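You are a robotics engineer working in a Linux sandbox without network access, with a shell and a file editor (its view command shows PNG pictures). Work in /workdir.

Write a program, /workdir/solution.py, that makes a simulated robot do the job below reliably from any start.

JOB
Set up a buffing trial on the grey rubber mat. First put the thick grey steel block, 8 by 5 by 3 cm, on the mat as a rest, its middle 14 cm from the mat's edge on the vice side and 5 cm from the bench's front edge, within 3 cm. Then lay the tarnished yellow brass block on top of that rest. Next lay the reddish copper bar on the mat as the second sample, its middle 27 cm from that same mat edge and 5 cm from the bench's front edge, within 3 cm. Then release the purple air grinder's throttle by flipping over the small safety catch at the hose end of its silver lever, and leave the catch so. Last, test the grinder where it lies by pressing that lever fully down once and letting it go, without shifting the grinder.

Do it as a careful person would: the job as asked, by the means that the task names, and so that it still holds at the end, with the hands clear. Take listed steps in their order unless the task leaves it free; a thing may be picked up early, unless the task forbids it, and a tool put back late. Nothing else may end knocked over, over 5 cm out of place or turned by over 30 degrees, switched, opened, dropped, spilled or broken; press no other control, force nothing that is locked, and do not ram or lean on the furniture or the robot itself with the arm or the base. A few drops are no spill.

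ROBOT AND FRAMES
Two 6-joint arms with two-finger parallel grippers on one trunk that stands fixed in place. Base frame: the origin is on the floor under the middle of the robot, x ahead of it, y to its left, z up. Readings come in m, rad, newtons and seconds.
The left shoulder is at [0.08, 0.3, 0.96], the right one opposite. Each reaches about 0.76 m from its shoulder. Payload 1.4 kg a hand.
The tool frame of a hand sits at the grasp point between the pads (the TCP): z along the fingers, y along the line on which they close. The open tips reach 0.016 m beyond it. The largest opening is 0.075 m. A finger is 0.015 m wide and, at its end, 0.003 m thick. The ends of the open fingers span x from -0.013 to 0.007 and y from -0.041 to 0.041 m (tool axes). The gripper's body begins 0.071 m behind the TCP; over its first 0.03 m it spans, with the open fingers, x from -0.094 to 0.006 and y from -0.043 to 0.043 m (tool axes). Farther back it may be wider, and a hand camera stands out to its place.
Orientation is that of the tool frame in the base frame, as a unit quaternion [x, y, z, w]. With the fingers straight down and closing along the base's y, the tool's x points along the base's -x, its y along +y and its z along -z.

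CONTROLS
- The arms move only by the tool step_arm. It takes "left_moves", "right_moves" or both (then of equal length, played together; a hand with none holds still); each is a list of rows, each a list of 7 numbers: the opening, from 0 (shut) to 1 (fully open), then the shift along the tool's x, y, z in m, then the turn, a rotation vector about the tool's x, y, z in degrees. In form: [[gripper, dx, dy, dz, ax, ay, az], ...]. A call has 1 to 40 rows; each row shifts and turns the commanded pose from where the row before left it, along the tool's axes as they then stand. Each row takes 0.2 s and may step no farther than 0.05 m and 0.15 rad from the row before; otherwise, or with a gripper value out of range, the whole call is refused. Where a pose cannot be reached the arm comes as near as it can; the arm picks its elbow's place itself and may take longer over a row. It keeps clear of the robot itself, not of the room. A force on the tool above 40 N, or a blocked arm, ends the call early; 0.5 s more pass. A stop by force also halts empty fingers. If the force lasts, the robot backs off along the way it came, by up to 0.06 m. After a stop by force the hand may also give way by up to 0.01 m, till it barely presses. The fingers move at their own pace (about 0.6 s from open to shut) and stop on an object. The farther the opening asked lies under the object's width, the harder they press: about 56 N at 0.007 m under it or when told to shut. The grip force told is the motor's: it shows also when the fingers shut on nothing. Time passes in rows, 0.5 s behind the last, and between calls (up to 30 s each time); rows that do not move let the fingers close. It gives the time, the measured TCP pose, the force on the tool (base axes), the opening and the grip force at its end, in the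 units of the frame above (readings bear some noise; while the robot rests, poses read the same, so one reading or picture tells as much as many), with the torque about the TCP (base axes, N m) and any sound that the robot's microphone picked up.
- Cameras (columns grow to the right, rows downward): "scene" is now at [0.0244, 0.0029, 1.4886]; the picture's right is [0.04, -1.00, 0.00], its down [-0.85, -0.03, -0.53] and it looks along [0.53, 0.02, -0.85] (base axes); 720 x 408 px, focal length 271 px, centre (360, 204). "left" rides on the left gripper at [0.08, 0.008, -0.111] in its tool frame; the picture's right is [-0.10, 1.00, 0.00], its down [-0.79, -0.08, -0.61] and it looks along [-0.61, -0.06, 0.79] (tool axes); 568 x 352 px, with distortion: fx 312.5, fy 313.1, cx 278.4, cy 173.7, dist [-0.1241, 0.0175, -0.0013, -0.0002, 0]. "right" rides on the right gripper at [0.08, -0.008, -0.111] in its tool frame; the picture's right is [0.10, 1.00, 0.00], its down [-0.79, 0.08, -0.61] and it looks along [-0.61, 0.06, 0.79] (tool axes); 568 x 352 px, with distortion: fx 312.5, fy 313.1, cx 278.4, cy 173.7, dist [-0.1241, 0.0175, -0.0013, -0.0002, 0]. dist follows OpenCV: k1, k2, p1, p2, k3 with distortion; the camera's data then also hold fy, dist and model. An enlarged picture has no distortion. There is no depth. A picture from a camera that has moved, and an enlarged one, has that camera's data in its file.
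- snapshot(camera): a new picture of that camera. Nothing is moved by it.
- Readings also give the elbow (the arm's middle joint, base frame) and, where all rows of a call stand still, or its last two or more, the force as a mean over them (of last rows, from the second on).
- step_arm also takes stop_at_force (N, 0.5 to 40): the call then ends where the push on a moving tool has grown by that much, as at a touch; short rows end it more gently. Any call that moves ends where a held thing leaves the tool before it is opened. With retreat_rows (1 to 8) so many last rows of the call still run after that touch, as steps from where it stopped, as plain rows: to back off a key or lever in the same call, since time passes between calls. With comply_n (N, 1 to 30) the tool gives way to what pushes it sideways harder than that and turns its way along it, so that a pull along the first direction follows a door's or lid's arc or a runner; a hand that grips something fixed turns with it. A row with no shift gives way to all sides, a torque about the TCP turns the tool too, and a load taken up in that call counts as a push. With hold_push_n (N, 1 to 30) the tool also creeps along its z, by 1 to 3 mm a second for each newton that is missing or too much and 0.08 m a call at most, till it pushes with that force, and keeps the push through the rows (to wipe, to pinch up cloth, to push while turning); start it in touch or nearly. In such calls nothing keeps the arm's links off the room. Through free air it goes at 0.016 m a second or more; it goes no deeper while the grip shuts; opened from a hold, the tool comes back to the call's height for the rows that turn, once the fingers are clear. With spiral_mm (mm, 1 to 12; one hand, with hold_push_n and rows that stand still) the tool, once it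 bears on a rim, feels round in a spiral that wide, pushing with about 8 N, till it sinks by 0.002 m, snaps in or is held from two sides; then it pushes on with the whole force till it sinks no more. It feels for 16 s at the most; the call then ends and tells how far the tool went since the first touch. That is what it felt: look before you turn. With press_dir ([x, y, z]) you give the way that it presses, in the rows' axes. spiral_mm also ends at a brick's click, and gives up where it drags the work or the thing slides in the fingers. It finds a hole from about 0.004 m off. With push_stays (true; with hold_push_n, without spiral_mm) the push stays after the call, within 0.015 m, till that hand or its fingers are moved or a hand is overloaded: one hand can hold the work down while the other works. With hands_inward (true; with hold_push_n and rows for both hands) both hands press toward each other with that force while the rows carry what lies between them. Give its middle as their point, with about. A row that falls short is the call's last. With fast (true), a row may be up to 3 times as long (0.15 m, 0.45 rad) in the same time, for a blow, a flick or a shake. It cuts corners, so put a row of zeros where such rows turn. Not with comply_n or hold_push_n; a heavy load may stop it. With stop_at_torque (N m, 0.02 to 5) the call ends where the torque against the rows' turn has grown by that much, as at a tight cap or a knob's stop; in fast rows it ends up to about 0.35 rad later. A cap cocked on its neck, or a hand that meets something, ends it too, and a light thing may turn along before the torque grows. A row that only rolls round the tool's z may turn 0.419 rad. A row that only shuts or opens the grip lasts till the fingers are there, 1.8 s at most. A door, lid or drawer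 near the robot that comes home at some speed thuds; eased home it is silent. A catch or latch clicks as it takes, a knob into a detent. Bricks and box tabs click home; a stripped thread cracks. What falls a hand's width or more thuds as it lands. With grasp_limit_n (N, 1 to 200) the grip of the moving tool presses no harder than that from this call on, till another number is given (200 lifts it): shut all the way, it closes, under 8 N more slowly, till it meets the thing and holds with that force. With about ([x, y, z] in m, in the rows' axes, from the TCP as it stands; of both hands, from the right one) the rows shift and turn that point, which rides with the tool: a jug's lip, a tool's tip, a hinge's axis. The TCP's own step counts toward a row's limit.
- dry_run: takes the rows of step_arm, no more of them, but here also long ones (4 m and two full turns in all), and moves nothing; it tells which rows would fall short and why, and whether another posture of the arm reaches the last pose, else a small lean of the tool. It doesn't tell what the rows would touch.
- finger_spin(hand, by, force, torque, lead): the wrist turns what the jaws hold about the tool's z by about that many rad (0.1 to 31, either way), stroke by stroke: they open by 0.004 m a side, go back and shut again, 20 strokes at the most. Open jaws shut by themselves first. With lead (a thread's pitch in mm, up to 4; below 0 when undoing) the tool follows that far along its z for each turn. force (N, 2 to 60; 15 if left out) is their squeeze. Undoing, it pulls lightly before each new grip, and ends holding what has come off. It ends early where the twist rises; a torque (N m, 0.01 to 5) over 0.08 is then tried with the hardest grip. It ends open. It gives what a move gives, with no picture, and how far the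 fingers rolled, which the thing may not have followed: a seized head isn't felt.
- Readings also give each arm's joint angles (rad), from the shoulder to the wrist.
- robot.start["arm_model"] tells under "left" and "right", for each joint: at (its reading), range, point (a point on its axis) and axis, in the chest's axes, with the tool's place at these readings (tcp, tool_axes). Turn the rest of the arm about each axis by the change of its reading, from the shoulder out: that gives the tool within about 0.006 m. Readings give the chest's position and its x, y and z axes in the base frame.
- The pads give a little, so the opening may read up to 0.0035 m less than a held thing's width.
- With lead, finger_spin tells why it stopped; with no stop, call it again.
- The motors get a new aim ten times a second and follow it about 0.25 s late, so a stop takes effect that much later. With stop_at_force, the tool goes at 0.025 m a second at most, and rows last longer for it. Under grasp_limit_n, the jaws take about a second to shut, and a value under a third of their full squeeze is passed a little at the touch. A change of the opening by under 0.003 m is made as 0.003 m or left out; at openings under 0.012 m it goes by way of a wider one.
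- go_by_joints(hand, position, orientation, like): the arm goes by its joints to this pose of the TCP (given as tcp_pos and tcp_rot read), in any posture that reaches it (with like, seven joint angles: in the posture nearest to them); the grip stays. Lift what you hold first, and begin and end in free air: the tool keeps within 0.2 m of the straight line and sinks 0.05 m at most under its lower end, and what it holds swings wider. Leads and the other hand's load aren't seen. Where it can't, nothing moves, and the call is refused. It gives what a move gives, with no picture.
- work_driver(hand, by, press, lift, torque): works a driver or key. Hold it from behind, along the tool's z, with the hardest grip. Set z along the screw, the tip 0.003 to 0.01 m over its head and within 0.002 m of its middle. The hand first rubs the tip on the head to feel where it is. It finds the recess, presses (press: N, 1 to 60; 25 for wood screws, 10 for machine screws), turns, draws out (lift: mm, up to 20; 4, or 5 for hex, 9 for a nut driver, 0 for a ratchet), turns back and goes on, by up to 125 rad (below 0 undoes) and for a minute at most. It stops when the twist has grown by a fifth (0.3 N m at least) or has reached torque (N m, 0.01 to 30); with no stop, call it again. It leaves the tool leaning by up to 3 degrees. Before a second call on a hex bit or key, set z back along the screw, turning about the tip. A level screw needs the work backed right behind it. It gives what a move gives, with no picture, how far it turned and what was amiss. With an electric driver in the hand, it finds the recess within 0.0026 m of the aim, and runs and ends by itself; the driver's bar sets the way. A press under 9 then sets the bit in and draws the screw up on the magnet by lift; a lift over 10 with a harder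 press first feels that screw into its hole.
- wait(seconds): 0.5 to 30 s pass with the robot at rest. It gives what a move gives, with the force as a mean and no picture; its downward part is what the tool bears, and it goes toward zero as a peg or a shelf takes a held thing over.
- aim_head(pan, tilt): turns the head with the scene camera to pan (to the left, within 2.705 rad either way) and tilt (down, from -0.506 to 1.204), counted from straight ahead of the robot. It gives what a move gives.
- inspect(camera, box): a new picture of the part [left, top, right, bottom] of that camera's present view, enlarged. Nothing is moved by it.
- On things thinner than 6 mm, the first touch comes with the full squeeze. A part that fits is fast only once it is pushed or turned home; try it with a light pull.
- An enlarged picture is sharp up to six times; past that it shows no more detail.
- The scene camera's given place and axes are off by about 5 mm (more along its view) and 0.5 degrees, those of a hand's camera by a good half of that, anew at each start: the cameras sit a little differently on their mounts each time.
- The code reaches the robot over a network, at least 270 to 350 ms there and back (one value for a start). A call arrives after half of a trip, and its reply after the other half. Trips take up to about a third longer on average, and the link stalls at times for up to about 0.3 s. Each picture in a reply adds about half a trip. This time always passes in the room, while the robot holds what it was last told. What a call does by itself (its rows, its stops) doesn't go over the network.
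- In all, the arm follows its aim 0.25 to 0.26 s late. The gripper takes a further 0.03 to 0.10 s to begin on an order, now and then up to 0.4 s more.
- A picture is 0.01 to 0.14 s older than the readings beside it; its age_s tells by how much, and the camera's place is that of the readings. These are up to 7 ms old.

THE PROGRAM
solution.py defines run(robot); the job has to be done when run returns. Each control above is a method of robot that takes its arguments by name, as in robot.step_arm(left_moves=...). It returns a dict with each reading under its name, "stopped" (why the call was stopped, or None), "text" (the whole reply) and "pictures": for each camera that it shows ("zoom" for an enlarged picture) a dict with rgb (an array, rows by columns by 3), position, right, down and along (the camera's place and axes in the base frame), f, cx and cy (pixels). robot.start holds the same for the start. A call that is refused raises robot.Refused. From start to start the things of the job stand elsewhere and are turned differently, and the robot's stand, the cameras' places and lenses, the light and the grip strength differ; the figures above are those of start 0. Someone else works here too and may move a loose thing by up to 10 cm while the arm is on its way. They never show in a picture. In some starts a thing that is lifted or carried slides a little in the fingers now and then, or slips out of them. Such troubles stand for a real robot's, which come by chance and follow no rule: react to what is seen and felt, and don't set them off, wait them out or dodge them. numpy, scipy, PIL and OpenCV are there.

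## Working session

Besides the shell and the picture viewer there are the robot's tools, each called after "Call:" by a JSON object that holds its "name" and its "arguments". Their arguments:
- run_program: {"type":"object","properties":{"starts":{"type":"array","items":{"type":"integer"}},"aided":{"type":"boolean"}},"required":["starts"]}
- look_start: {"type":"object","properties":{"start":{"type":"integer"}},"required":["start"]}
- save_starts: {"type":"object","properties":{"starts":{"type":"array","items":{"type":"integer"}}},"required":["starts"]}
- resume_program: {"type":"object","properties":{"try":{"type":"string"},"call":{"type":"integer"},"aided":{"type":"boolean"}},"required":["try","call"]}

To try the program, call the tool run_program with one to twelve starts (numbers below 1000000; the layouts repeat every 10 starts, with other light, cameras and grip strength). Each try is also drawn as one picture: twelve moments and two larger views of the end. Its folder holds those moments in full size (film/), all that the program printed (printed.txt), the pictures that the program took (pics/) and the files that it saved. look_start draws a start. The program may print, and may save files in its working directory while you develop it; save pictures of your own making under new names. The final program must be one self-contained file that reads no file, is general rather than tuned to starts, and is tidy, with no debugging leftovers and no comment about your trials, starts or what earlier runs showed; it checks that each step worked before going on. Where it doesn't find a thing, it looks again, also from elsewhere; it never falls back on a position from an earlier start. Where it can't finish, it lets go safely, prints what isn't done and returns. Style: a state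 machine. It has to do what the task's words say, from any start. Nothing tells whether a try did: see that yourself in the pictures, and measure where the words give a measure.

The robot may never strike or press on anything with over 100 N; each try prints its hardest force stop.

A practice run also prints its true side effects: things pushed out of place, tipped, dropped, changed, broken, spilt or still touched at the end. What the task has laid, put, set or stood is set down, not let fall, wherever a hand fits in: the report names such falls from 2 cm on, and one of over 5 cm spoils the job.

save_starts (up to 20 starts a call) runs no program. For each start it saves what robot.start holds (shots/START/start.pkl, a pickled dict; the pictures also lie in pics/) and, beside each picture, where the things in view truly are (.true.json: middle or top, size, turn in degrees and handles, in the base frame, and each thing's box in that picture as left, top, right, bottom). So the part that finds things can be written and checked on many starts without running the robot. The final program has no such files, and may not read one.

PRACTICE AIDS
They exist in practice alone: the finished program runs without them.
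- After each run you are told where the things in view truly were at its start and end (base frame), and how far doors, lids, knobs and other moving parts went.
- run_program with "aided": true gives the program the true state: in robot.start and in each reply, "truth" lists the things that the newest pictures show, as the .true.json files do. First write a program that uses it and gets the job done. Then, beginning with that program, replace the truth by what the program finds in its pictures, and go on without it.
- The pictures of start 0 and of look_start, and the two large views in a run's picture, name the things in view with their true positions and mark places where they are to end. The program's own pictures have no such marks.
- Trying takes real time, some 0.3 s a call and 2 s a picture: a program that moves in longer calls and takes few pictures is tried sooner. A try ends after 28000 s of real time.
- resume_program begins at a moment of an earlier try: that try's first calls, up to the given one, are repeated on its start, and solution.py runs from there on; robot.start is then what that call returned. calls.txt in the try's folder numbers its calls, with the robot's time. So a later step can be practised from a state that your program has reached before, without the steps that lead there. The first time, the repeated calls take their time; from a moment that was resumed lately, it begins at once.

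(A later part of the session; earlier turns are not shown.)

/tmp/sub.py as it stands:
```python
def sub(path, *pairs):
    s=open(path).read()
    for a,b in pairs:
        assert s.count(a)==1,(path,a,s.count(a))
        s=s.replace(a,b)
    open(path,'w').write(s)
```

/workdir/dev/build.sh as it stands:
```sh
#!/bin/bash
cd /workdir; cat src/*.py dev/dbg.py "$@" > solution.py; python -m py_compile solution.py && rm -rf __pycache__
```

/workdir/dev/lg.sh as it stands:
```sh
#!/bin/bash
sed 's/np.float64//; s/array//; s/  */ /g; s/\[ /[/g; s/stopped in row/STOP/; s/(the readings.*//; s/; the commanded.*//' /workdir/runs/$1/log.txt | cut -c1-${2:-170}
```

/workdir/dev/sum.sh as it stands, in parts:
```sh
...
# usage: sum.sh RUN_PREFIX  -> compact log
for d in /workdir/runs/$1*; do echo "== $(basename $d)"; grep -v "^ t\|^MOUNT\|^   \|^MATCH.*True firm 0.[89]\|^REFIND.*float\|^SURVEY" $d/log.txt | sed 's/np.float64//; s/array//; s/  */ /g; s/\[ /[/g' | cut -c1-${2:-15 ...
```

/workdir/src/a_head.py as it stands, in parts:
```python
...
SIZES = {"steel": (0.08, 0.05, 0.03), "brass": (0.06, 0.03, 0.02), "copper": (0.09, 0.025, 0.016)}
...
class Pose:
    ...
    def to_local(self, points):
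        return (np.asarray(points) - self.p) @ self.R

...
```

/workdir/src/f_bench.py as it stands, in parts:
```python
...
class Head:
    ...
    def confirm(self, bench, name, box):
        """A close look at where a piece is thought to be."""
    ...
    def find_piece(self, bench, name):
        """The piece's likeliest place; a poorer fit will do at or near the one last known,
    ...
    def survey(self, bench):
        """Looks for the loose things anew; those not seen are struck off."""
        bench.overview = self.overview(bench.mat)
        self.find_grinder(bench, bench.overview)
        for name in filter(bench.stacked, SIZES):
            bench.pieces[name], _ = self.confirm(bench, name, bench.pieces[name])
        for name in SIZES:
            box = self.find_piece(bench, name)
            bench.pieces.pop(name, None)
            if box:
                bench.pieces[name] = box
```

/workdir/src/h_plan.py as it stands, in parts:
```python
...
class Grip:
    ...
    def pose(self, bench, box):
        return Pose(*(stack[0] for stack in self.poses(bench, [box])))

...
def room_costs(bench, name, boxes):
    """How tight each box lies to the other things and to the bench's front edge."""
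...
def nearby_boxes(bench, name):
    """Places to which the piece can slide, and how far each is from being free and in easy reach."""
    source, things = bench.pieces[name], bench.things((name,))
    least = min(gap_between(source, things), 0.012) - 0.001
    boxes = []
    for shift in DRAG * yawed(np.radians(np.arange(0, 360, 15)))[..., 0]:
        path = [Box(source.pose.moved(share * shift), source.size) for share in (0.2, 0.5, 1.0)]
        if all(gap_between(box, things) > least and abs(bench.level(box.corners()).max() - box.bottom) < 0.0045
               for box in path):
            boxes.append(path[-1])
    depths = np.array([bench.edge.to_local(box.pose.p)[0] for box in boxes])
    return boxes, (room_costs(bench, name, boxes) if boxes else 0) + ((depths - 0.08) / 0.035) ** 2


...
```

```bash
cd /workdir; dev/lg.sh 058_start119 230 | grep "^SURVEY\|^PLAN\|^PRINT\|^HEIGHT\|^TOUCH\|let_go\|^REFIND" | sed 's/edge.*grinder/g/' | cut -c1-200 | head -60
```

```text
HEIGHT 4.3
SURVEY d03 67s g (([156.8, -91.2, 29. ]), '78 roll -0 lean -15') steel[36.8 82.4 15. ]72 brass[188. 96.4 10. ]-15 copper[141.1 204.4 8. ]-0
PLAN steel a0 left q 0 t45 s-12 l-7 to [50. -140. 23.] -82 14s
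REFIND steel (([0.4, 0.2, 0. ]), (0.0), np.float64(0.94))
PLAN steel a0 left q 0 t49 s-12 l-7 to [50. -140. 23.] -82 3s
REFIND steel (([0.2, -0.2, 0. ]), (0.1), np.float64(0.94))
 t109.9 l set_opening<let_go n1 p[499.4 -75.4 909.6] lag[-0. -1. -1.4][-0.2 -0.2 0. ] w71.1 T[503. -74. 903.]
SURVEY d08 14s g (([156.8, -91.2, 29. ]), '78 roll -0 lean -15') steel[55. -140.7 23. ]-80 brass[188. 96.3 10. ]-15 copper[141.1 204.4 8. ]-0
PLAN brass a0 left q 2 t49 s0 l-6 to [55. -140.7 48. ] 107 7s
REFIND brass (([0.5, -0.3, -0. ]), (-0.3), np.float64(0.95))
PLAN brass a0 left q 2 t49 s0 l-6 to [55. -140.7 48. ] 107 6s
REFIND brass (([-0.3, 0.3, 0. ]), (0.2), np.float64(0.96))
REFIND steel (([0. , -1.2, 0. ]), (0.0), np.float64(0.77))
 t177.0 l set_opening<let_go n1 p[502.7 -72.6 938.5] lag[-0.1 0.4 -1.9][0.1 -0.1 0.1] w50.5 T[502. -76. 928.]
SURVEY d13 13s g (([156.9, -91.2, 29. ]), '78 roll -0 lean -15') steel[47.1 -142. 23. ]-81 brass[54.2 -142.1 48. ]-72 copper[141.1 204.5 8. ]-0
PLAN copper a0 left q 0 t29 s0 l0 to [85. 45. 8.] 15 15s
REFIND copper (([0.1, -0.2, 0. ]), (0.6), np.float64(0.92))
PLAN copper a0 left q 0 t29 s0 l0 to [85. 45. 8.] 15 9s
REFIND copper (([0.2, -0.3, 0. ]), (0.7), np.float64(0.91))
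 t244.9 l set_opening<let_go n1 p[522.7 109.1 907.1] lag[-3.9 3. -6.9][0.3 1.5 -0.2] w46.4 T[530. 112. 888.]
SURVEY d18 59s g (([156.9, -91.2, 29. ]), '78 roll -1 lean -15') steel[46.7 -142. 23. ]-81 brass[54.3 -142.1 48. ]-72 copper[80.4 45.7 8. ]15
PLAN copper a0 right q 0 t49 s0 l0 to [50. -270. 16.] 68 3s
REFIND copper (([0.5, 0.7, 0. ]), (0.4), np.float64(0.94))
PLAN copper a0 right q 0 t49 s0 l0 to [50. -270. 16.] 68 2s
REFIND copper (([0.4, 1.3, 0. ]), (0.1), np.float64(0.92))
 t326.4 r set_opening<let_go n1 p[499.7 -206.7 908.1] lag[0.6 -1.5 -0.6][-0.1 -0.2 -0.2] w45.6 T[502. -202. 896.]
SURVEY d23 50s g (([156.7, -91.1, 29. ]), '78 roll -0 lean -15') steel[46.4 -142.2 23. ]-80 brass[54.5 -142.1 48. ]-72 copper[53.7 -268.5 16. ]68
TOUCH right [-86. 0. 115.]
SURVEY d27 52s g (([157.1, -91.9, 29. ]), '82 roll -0 lean 48') steel[116.2 -168.7 23. ]-73 brass[78.6 -147.7 18. ]-73 copper[53.8 -268.5 16. ]68
PLAN none steel
PLAN DRAG brass a-19 left q 2 t45 s20 l0 to [39.6 -170. 18. ] 107 15s
REFIND brass (([7.2, -49.1, -0. ]), (-6.4), np.float64(0.71))
PRINT reach: the brass is no longer where it was
SURVEY d29 12s g (([157.2, -92. , 29. ]), '82 roll -0 lean 49') steel[116.9 -169.7 23. ]-77 brass[76.8 -144.9 18. ]-72 copper[53.6 -268.4 16. ]68
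PLAN none steel
PLAN DRAG brass a-19 left q 2 t45 s10 l0 to [44.9 -176.5 18. ] 108 15s
REFIND brass (([9.9, -53.5, -0. ]), (0.0), np.float64(0.66))
PRINT reach: the brass is no longer where it was
SURVEY d31 12s g (([157.2, -92. , 29. ]), '82 roll -0 lean 48') steel[121.3 -171.7 23. ]88 brass[76.9 -144.9 18. ]-72 copper[53.8 -268.6 16. ]68
PLAN none steel
PLAN brass a0 left q 2 t49 s22 l-11 to [50. -35. 18.] 90 11s
REFIND brass (([0., 0., 0.]), (0.0), np.float64(0.35))
PLAN brass a0 left q 2 t53 s22 l-11 to [50. -35. 18.] 120 7s
REFIND brass None
PRINT reach: the brass is no longer where it was
SURVEY d34 11s g (([157.2, -92. , 29. ]), '82 roll -0 lean 48') steel[121.1 -170.7 23. ]87 brass[76.8 -144.9 18. ]-72 copper[53.8 -268.5 16. ]67
PLAN none steel
PLAN brass a0 left q 2 t49 s22 l-11 to [50. 140. 10.] -120 8s
REFIND brass (([-4. , -2.8, -0. ]), (58.3), np.float64(0.66))
PLAN brass a0 left q 2 t45 s0 l0 to [50. 45. 10.] 120 6s
REFIND brass None
PRINT reach: the brass is no longer where it was
SURVEY d37 14s g (([157.1, -91.9, 29. ]), '82 roll -0 lean 48') steel[121.3 -170.9 23. ]87 brass[76.8 -145. 18. ]-72 copper[53.8 -268.6 16. ]68
PLAN none steel
PLAN brass a0 right q 3 t49 s0 l-12 to [50. 45. 10.] 105 8s
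REFIND brass (([-13., 2., -0.]), (1.1), np.float64(0.68))
PRINT reach: the brass is no longer where it was
SURVEY d39 13s g (([157.2, -92. , 29. ]), '82 roll -0 lean 48') steel[121.8 -170.6 23. ]85 brass[77. -145.1 18. ]-72 copper[53.8 -268.5 16. ]68
PLAN none steel
PLAN brass a0 left q 2 t49 s22 l-11 to [50. -35. 18.] 90 8s
```

```bash
cd /workdir; for k in 113 115 116; do echo == $k; dev/lg.sh 058_start$k 200 | grep -B7 "^PRINT [rg]" | sed 's/edge.*grinder/g/' | cut -c1-190; done; dev/lg.sh 058_start119 200 | grep "confirm steel" | head -32 | tr '\n' ';' | sed 's/confirm steel//g'; cat src/g_sight.py
```

```text
== 113
 t144.7 l follow<travel n21 p[539.6 150.6 998.5] lag[-0.8 1.6 1. ][-0.1 -0.2 0.3] w74.8 T[618. 163. 890.]
MATCH d09 True firm 0.95 err [-1.8 0.2 3. ][0.2 -2.2 1.1] step 2.8 0.3 seen 0.17
REFIND brass (([0.2, -0.1, 0. ]), (0.1), np.float64(0.96))
PLAN DRAG HOOK brass a0 left q 0 t46 s-12 l0 to [125. 98.2 10. ] 36 26s
 t159.8 l set_opening<reach n1 p[537.8 147.9 999.3] lag[-0.6 0.8 0.9][-0.1 -0.2 0.1] w15.6 T[618. 163. 890.]
 t162.2 l follow<travel n5 p[617.1 174.9 944.9] lag[-0. -1.3 1.6][-0.2 -0.2 -0.2] w15.6 T[698. 152. 890.]
MATCH d10 False firm 0.48 err [-1.9 -0.1 3.8][0.1 -2.3 1.1] step 0.0 0.0 seen 0.11
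PRINT reach: the hand's picture does not match the bench
== 115
REFIND steel (([0. , -0.4, -0. ]), (-0.3), np.float64(0.59))
 t144.3 r close_in<approach n7 p[537.7 -30.4 926.3] lag[-0.9 -0.4 -0.2][0. 0.1 0.2] w70.9 T[554. -104. 903.]
 t146.1 r close_in<approach n5 p[552.1 -29.8 909. ] lag[-1. 0.1 -1.6][0.2 0.3 -0.1] w70.9 T[554. -104. 903.]
 t147.3 r close_in<approach n2 p[557.2 -29.3 907.2] lag[-1.2 1.1 1.5][0.3 -0.1 -0. ] w70.9 T[554. -104. 903.]
 t148.5 r close_in<settle n1 p[559. -28.8 907.6] lag[0.5 2.5 4.3][0.3 -0.5 -0. ] w70.9 T[554. -104. 903.]
 t150.1 r close_in<settle n1 p[559.4 -28.7 907. ] lag[2.1 3.8 6.6][0.6 -1. 0.1] w70.9 T[554. -104. 903.]
 t151.5 r set_opening<grip n1 p[559.1 -35.8 906.3] lag[2. -3.3 5.7][-0.6 -0.9 -0.5] w0.0 T[554. -104. 903.]
PRINT grip: the steel is not in the hand
== 116
MATCH d24 True firm 0.95 err [7.4 -26.3 -15.8][-3.8 2.7 0.9] step 4.8 1.1 seen 0.28
REFIND copper (([0.2, 0.3, -0. ]), (0.5), np.float64(0.92))
PLAN copper a0 right q 0 t49 s0 l0 to [50. -270. 16.] 68 2s
 t335.3 r set_opening<reach n1 p[466.6 58.7 990.7] lag[-1.1 1. -0.4][0.2 -0.1 0.2] w45.9 T[536. 109. 888.]
 t337.2 r follow<travel n3 p[492.3 73.9 921.6] lag[-2.3 -0.1 -13.2][-0.7 1.1 0.3] w45.9 T[569. 150. 888.]
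MATCH d25 True firm 0.86 err [9.4 -26. -19.3][-3.5 2.7 1.1] step 2.3 0.6 seen 0.26
REFIND copper (([36.9, 45.1, 0. ]), (0.7), np.float64(0.94))
PRINT reach: the copper is no longer where it was
  0.93 [-0.4 -0. 0. ];  0.65 [-0.4 -8.1 -0. ];  0.73 [-0.2 0.3 -0. ];  0.9 [5. -0.7 -0. ];  0.56 [-7.9 -0.2 -0. ];  0.54 [-0.4 0.1 0. ];  0.74 [-0.4 0.4 -0. ];  0.73 [-0.3 -1. 0. ];  0.65 [-1. -1.9 0. ];  0.71 [1. -0.1 -0. ];  0.69 [0.6 0.1 0. ];  0.73 [0.1 0.1 0. ];  0.72 [-0. 0.5 0. ];  0.66 [-7.9 0.5 0. ];  0.62 [0.5 -0.9 -0. ];  0.55 [-0.3 -0.3 -0. ];  0.5 [0.3 7.1 0. ];  0.74 [-0.1 -0.3 -0. ];  0.65 [-0.5 -10.2 0. ];  0.73 [-0.2 -1.1 0. ];  0.69 [-0.2 0.5 0. ];  0.71 [1.2 0.2 -0. ];  0.68 [0.4 -5.4 0. ];  0.61 [-0.1 -0.6 -0. ];  0.53 [-0.3 1. -0. ];  0.59 [2.3 0.2 -0. ];  0.53 [-0. 0. 0.];  0.66 [2.1 -2.3 -0. ];  0.74 [-0.1 -0.1 0. ];  0.64 [-0.2 -3.8 0. ];  0.72 [-0.2 -0.6 0. ];  0.72 [0.8 0.3 -0. ];
# ---------------------------------------------------------------- the hand cameras

def finger_outline(opening):
    """The fingers' edges near their tips, in the tool frame."""
    lines = []
    for side in (-1, 1):
        inner = side * opening / 2
        lines += [[(0.006, inner + side * 0.0032, 0.011), (0.006, inner + side * 0.007, -0.015)],
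                  [(-0.037, inner, -0.024), (-0.0055, inner, 0.011)]][::side]
    return np.array(lines)


def hand_picture(arm):
    """A picture from the hand and its camera's pose in the tool frame."""
    arm.rest()
    height, width = np.shape(arm.robot.start["pictures"][arm.side]["rgb"])[:2]
    view = View(arm.robot.inspect(camera=arm.side, box=[0, 0, width, height])["pictures"]["zoom"])
    return view, arm.reading.inverse() @ view.pose


def calibrate_mount(arm):
    """Finds where the camera sits on the hand, from the dark open fingers before a lighter ground."""
    view, camera = hand_picture(arm)
    lines = finger_outline(arm.width)
    points = np.linspace(lines[:, 0], lines[:, 1], 10, axis=1)
    ends = view.project(lines, camera)
    normals = unit(ends[:, 1] - ends[:, 0])[:, ::-1] * (-1, 1)
    others = ends.mean(axis=1)[[1, 0, 3, 2]]
    normals *= np.sign(((ends.mean(axis=1) - others) * normals).sum(axis=1))[:, None]
    ticks = np.arange(-0.009, 0.0091, 0.0006)
    mounts = np.array(list(itertools.product(ticks, ticks, ticks)))
    pixels = view.project(points - mounts[:, None, None], camera)
    light = view.tones[..., 0]
    step = sample(light, pixels + 1.5 * normals[:, None]) - sample(light, pixels - 1.5 * normals[:, None])
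    score = np.tanh(step / 0.4).mean(axis=(1, 2)) - 0.004 * ((mounts / 0.003) ** 2).sum(axis=1)
    if score.max() > 0.3:
        arm.mount = fit_edges(view, lines, np.ones(4), camera.moved, np.full(3, 0.003), mounts[score.argmax()], (2, 2))


def hand_view(arm):
    """The hand's picture at the pose now believed, with the hand itself masked out."""
    view, camera = hand_picture(arm)
    view.pose = arm.pose @ camera.moved(arm.mount)
    for side in (-1, 1):
        for upper, lower in zip(FINGER, FINGER[1:]):
            view.hide(arm.pose.to_world([(x, side * (arm.width / 2 + out), z) for z, far, thick in (upper, lower)
                                         for x in (0.006, far) for out in (0, thick)]))
    view.hide(arm.pose.to_world(list(itertools.product((-0.094, 0.008), (-0.06, 0.06), (-0.052, -0.1)))))
    return view


def likely_shifts(view, lines, weights, reach=50, count=4):
    """The shifts in the picture that lay these lines best on its edges."""
    ends = view.project(lines)
    score = np.zeros((2 * reach + 1,) * 2, np.float32)
    for (a, b), weight in zip(ends, weights):
        length = np.linalg.norm(b - a)
        points = np.linspace(a, b, int(np.clip(length / 5, 2, 30)))
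        points = points[view.shows(points, -reach / 2)]
        if len(points) > 1:
            normal = np.float32((b - a)[::-1] * (-1, 1) / length)
            slope = view.slopes[0] * normal[0] + view.slopes[1] * normal[1]
            slope *= 1 - view.hidden[..., None]
            patches = [cv2.getRectSubPix(slope, score.shape, tuple(point.tolist())) for point in points]
            firm = firmness(np.mean(patches, axis=0) * 0.6)
            score += weight * np.sqrt(len(points)) * ndimage.maximum_filter(firm, 5)
    score = cv2.GaussianBlur(score, (0, 0), 2)
    shifts = []
    for _ in range(count):
        row, column = np.unravel_index(score.argmax(), score.shape)
        shifts.append(np.array([column - reach, row - reach]))
        score[max(row - 8, 0):row + 9, max(column - 8, 0):column + 9] = 0
    return shifts


def match_hand(arm, view, bench, focus, without=()):
    """Lays the known edges on the hand's picture and so corrects the hand's pose and the view's."""
    lines, weights = bench.landmarks(view.pose.p, without)
    ahead = (view.pose.to_local(lines)[..., 2] > 0.04).all(axis=1)
    lines, weights = lines[ahead], weights[ahead]
    weights = weights / (1 + (np.linalg.norm(lines.mean(axis=1) - focus, axis=1) / 0.25) ** 2)
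    tcp, depth = arm.pose.p, view.pose.to_local(focus)[2]

    def camera_at(step):
        return view.pose.nudged(step, tcp)

    def attempt(shift, reaches):
        start = np.r_[-view.pose.R[:, :2] @ shift * depth / view.f, 0, 0, 0]
        step = fit_edges(view, lines, weights, camera_at, spread, start, reaches)
        firm, _ = edge_support(view, lines, weights, camera_at(step))
        return firm - 0.004 * ((step / spread) ** 2).sum(), step

    spread = np.repeat((0.004, 0.01) if arm.matched else (0.01, 0.04), 3)
    shifts = [np.zeros(2)] + likely_shifts(view, lines, weights)
    fit, step = max((attempt(shift, reaches) for shift in shifts for reaches in ((12, 8, 5, 3, 2), (5, 3, 2))),
                    key=lambda entry: entry[0])
    if fit < (0.55 if arm.matched else 0.62):
        return False
    arm.calibration.correct(arm.flexed, arm.pose.nudged(step, tcp))
    arm.matched = True
    view.pose = camera_at(step)
    return True


def refind_piece(view, bench, name, lenient):
    """The piece where the hand's matched picture shows it; None if it is not near its known place.
    If lenient, a faint outline there will do, as in glare or shade."""
    known, grey = bench.pieces[name], bench.grey_in(view)
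    box, fit = fit_piece(view, name, known, grey, (4, 3, 2), spread=(0.004, 0.004, 1e-5, 0.06))
    if fit < 0.85:
        others = bench.candidates(view, name, known.size, known.pose.p, 0.07, grey)
        if others and others[0][1] > max(fit + 0.1, 0.65):
            box, fit = others[0]
    if fit < 0.55:
        return known if lenient and fit > 0.3 else None
    return Box(Pose(box.pose.p, yawed(known.pose.yaw + wrap(box.pose.yaw - known.pose.yaw, np.pi))), known.size)


def refind_load(arm, view, load):
    """The held piece in the tool frame, after it may have slid or swung between the pads."""
    camera = arm.pose.inverse() @ view.pose
    lines, weights = load.edges(camera.p)

    def motion(state):
        return np.array([state[0], state[1], state[2], 0, state[3], 0])
    fits = []
    for sink, swing in itertools.product((0.0, 0.005, 0.01), (0.0, -0.2, 0.2)):
        start = np.r_[arm.pose.R.T @ (-sink * UP), swing]
        state = fit_edges(view, lines, weights, lambda state: camera.nudged(-motion(state), load.pose.p),
                          np.array([0.005, 0.001, 0.005, 0.1]), start, (12, 7, 4, 2))
        box = Box(load.pose.nudged(motion(state), load.pose.p), load.size)
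        fits.append((edge_support(view, *box.edges(camera.p), camera)[0] - 0.2 * abs(state[3]), box))
    firm, box = max(fits, key=lambda entry: entry[0])
    return box if firm > 0.6 else load
```

View /workdir/runs/058_start119/d27_survey.png

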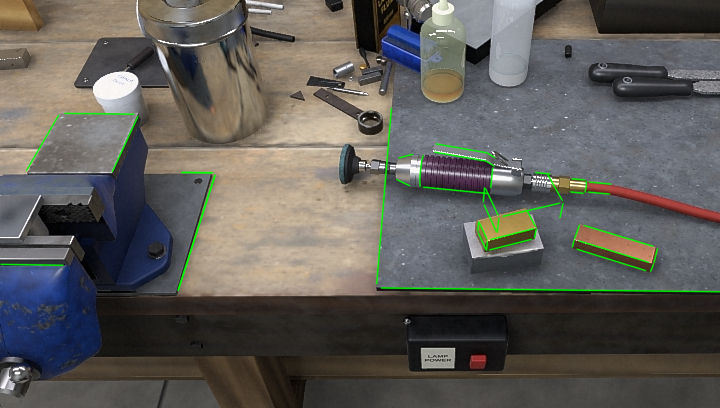

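```bash
cd /workdir; PYTHONPATH=/tmp python - <<'E'
from sub import sub
sub('src/f_bench.py',
('''        """Looks for the loose things anew; those not seen are struck off."""
''','''        """Looks for the loose things anew; those not seen are struck off. The steel is hard to see
        under another piece, but cannot have moved as long as that has not."""
'''),
('''        for name in filter(bench.stacked, SIZES):
            bench.pieces[name], _ = self.confirm(bench, name, bench.pieces[name])
        for name in SIZES:
            box = self.find_piece(bench, name)
''','''        settled = set()
        for name in filter(bench.stacked, ("brass", "copper")):
            box, fit = self.confirm(bench, name, bench.pieces[name])
            if fit > 0.6 and np.linalg.norm(box.pose.p - bench.pieces[name].pose.p) < 0.016:
                settled |= {name, "steel"}
            bench.pieces[name] = box
        for name in [name for name in SIZES if name not in settled]:
            box = self.find_piece(bench, name)
'''))
sub('src/h_plan.py',
('''    depths = np.array([bench.edge.to_local(box.pose.p)[0] for box in boxes])
    return boxes, (room_costs(bench, name, boxes) if boxes else 0) + ((depths - 0.08) / 0.035) ** 2
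''','''    depths = np.array([bench.edge.to_local(box.pose.p)[0] for box in boxes])
    return boxes, (np.minimum(room_costs(bench, name, boxes), 20) if boxes else 0) + ((depths - 0.08) / 0.035) ** 2
'''))
E
cat /tmp/s1.txt /tmp/s3.txt | wc -l; cat /tmp/s1.txt /tmp/s3.txt | grep -v "^[^<]*<All done.> | [0-9]*s$" | cut -c1-200; grep -h "confirm brass" runs/058_*/log.txt | awk '{print $3}' | sort -n | head -12 | tr '\n' ' '; for k in 0 1 2 3 4 5 6 7 8; do grep "^SURVEY" runs/058_start11$k/log.txt | sed 's/.*steel/steel/; s/copper.*//' | awk '/48\./{if(!f){print p; print; f=1}} {p=$0} END{print}' | tr '\n' '|'; echo; done
```

```text
125
56 sl sr bl [copper>49,143,-4] cl <All done.> | spar5 42s
69 [steel>82,47,70] sl bl cl cr <All done.> | spar7 39s
79 sl [brass>269,48,1] <choose: no safe way was found to move the brass> <choose: no safe way was found to move the brass> <choose: no safe way was found to move the brass> <choose: no safe way was fo
100 sl [brass>262,34,-51] bDl bDl bl cl <All done.> | reac5 114s
104 sl [brass>188,88,-45] bl cl <All done.> | carr7 34s
0.09 0.2 0.23 0.24 0.48 0.55 0.56 0.57 0.59 0.59 0.62 0.66 steel[  50.9 -145.7   23. ]-76 brass[206.3 103.7  10. ]-59 |steel[  49.9 -145.9   23. ]-77 brass[  51.  -148.1   48. ]-75 |steel[  50.  -145.9   23. ]-77 brass[  51.2 -148.1   48. ]-75 |
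steel[  49.1 -140.3   23. ]-75 brass[158.7 123.   10. ]43 |steel[  48.  -140.5   23. ]-76 brass[  51.1 -141.1   48. ]-67 |steel[  48.8 -140.5   23. ]-76 brass[  52.9 -142.6   48. ]-84 |
steel[  53.2 -142.6   23. ]-75 brass[155.3  92.5  10. ]-0 |steel[  51.3 -142.9   23. ]-75 brass[  52.9 -143.    48. ]-76 |steel[  45.9 -144.7   23. ]-75 brass[  53. -143.   48.]-76 |
steel[  51.3 -144.7   23. ]-84 brass[212.9 116.2  10. ]13 |steel[  49.6 -146.1   23. ]-86 brass[  51.5 -148.9   48. ]-77 |steel[  49.9 -145.    23. ]-84 brass[  51.5 -149.    48. ]-77 |
steel[24.9 89.8 15. ]-84 brass[120.  100.3  10. ]-33 |steel[  48.1 -135.5   23. ]-73 brass[120.  100.3  10. ]-32 |steel[  47.3 -135.8   23. ]-74 brass[  47.4 -136.8   48. ]-73 |
steel[  57.6 -119.4   23. ]2 brass[145.5  91.5  10. ]-25 |steel[  48.1 -143.4   23. ]75 brass[145.6  91.5  10. ]-25 |steel[  47.1 -143.2   23. ]75 brass[  49.3 -146.9   48. ]68 |
|steel[48.5 88.  15. ]-85 brass[132.3  87.1  10. ]-8 |steel[  54.5 -136.6   23. ]82 brass[  57. -139.   48.]-82 |
steel[  50.9 -140.5   23. ]-83 brass[162.1 102.1  10. ]-82 |steel[  50.6 -140.4   23. ]-83 brass[  49.  -138.5   48. ]-59 |steel[  50.6 -140.3   23. ]-83 brass[  49.  -138.4   48. ]-59 |
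steel[  49.9 -141.3   23. ]-82 brass[137.3 104.4  10. ]63 |steel[  48.6 -141.6   23. ]-82 brass[  51.3 -142.7   48. ]83 |steel[  48.5 -141.5   23. ]-82 brass[  51.2 -142.7   48. ]83 |
```

```bash
cd /workdir; dev/lg.sh 058_start111 230 | grep "^SURVEY\|^PLAN\|^PRINT\|^HEIGHT\|^TOUCH\|let_go\|^LOAD" | sed 's/edge.*grinder/g/' | cut -c1-200 | head -60; cat dev/trace.py | head -0; sed -n '/def _play\|def _p(/,/^_wrap/p' dev/dbg.py | head -30
```

```text
HEIGHT 1.1
SURVEY d03 82s g (([157.8, -90.7, 29. ]), '77 roll -0 lean -14') steel[38.9 93.1 15. ]-40 brass[172.7 117.1 10. ]45 copper[137.9 194.7 8. ]-0
PLAN steel a0 left q 2 t45 s0 l0 to [50. -140. 23.] 104 3s
PLAN steel a0 left q 2 t40 s0 l0 to [50. -140. 23.] 104 3s
LOAD d06 [-0.6 -0.6 -1.4] [-0. -1.1 0. ] 0.89
 t107.6 l set_opening<let_go n1 p[498. -74.5 906.7] lag[1.3 -3.6 2.9][-0.9 -0.7 -0.3] w71.1 T[496. -74. 903.]
SURVEY d08 12s g (([157.8, -90.6, 29. ]), '77 roll -0 lean -15') steel[49.2 -140.1 23. ]-76 brass[172.7 117.1 10. ]44 copper[138. 194.8 8. ]-0
PLAN DRAG HOOK brass a0 left q 3 t46 s12 l0 to [129.1 128.1 10. ] 44 37s
PLAN DRAG HOOK brass a0 left q 3 t46 s12 l0 to [129.2 128.4 10. ] 45 18s
SURVEY d11 14s g (([157.8, -90.7, 29. ]), '77 roll -0 lean -14') steel[49.1 -140.3 23. ]-75 brass[158.7 123. 10. ]43 copper[138. 194.7 8. ]-0
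PLAN brass a0 left q 0 t40 s-12 l-7 to [49.1 -140.3 48. ] -60 10s
PLAN brass a0 left q 0 t45 s-12 l-7 to [49.1 -140.3 48. ] -68 7s
LOAD d14 [-0.6 -0.1 0.3] [0. -0.7 0. ] 0.99
 t247.1 l set_opening<let_go n1 p[499.3 -70.4 937.8] lag[0.7 -1.3 -0.3][-0.4 -0.3 0.2] w50.7 T[498. -75. 928.]
SURVEY d16 13s g (([157.7, -90.7, 29. ]), '77 roll -0 lean -15') steel[48. -140.5 23. ]-76 brass[51.1 -141.1 48. ]-67 copper[138.1 194.7 8. ]-0
PLAN copper a0 left q 0 t29 s0 l0 to [85. 45. 8.] 30 10s
PLAN copper a0 left q 0 t35 s0 l0 to [85. 45. 8.] 30 11s
LOAD d19 [6.3 2.3 0.6] [0. 5.7 0. ] 0.93
 t312.5 l set_opening<let_go n1 p[528.1 103.1 902.4] lag[0.8 -0.9 -1.7][-0.4 -0.2 -0.1] w46.2 T[530. 107. 888.]
SURVEY d21 13s g (([157.9, -90.7, 29. ]), '77 roll -0 lean -14') steel[47.8 -140.4 23. ]-75 brass[51.2 -141. 48. ]-67 copper[82. 41.7 8. ]30
PLAN copper a0 right q 0 t49 s0 l0 to [50. -270. 16.] 67 2s
PLAN copper a0 right q 0 t53 s0 l0 to [50. -270. 16.] 59 1s
LOAD d24 [-1.9 -4.9 -1.5] [0. 2.4 0. ] 0.99
 t375.0 r set_opening<let_go n1 p[496.1 -205.3 902.4] lag[-3.1 1. -2.4][-0.1 0.5 -0.1] w45.9 T[496. -204. 896.]
SURVEY d26 11s g (([157.8, -90.7, 29. ]), '77 roll -1 lean -13') steel[36.7 -143.7 23. ]-75 brass[51.1 -141.1 48. ]-67 copper[50. -269.7 16. ]58
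PLAN brass a0 left q 0 t45 s0 l0 to [36.7 -143.7 48. ] -82 3s
PLAN brass a0 left q 0 t45 s0 l0 to [36.7 -143.7 48. ] -82 2s
LOAD d29 [-0.5 3.8 -0.9] [0. 0.1 0. ] 0.98
 t438.0 l set_opening<let_go n1 p[499.7 -77. 936.2] lag[2.7 -1.7 2.2][-0.9 -0.9 0. ] w50.7 T[500. -76. 928.]
SURVEY d31 11s g (([157.8, -90.7, 29. ]), '77 roll -0 lean -13') steel[48.1 -140.5 23. ]-76 brass[52.9 -142.5 48. ]-83 copper[49.9 -269.7 16. ]58
TOUCH left [-86. 0. 115.]
SURVEY d35 10s g (([157.7, -91. , 29. ]), '81 roll 4 lean 47') steel[48.4 -140.6 23. ]-76 brass[52.8 -142.5 48. ]-84 copper[49.9 -269.7 16. ]58
TOUCH left [-7.4 -81. 180. ]
SURVEY d38 9s g (([157.2, -90.9, 29. ]), '81 roll 3 lean 51') steel[48.8 -140.5 23. ]-76 brass[52.9 -142.6 48. ]-84 copper[49.8 -269.6 16. ]58
PRINT All done.
def _play(r,t,arm,cmds,*a,**k):
    fr=_sys._getframe(2); names=[]
    while fr and len(names)<2:
        if fr.f_code.co_name not in('w','<lambda>'): names.append(fr.f_code.co_name)
        fr=fr.f_back
    rp=arm.reply
    txt=[l for l in rp['text'].split('\n') if not l.startswith(('left_','right_','clock','chest','head','left joints','right joints','pictures','stopped'))]
    tr=''
    for x in rp.get('truth') or []:
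        if x['name']==_T.get('watch') and 'centre' in x: tr=f"T{np.array(x['centre'])*1000}"
    say(f" t{rp['clock']:5.1f} {arm.side[0]} {'<'.join(names)[:22]} n{len(cmds)} p{arm.pose.p*1000} lag{(arm.reading.p-cmds[-1].p)*1000}{np.degrees(turn_vector(arm.reading.R@cmds[-1].R.T))} w{arm.width*1000:.1f}",rp['stopped'] or '', *txt,tr)
_wrap(Arm,'play',_play)
```

```bash
cd /workdir; dev/build.sh dev/trace.py; tail -2 solution.py
```

```text
def experiment(robot):
    job=_T['job']=Job(robot); job.ROUNDS=_T.get("rounds",20); job.run()
```

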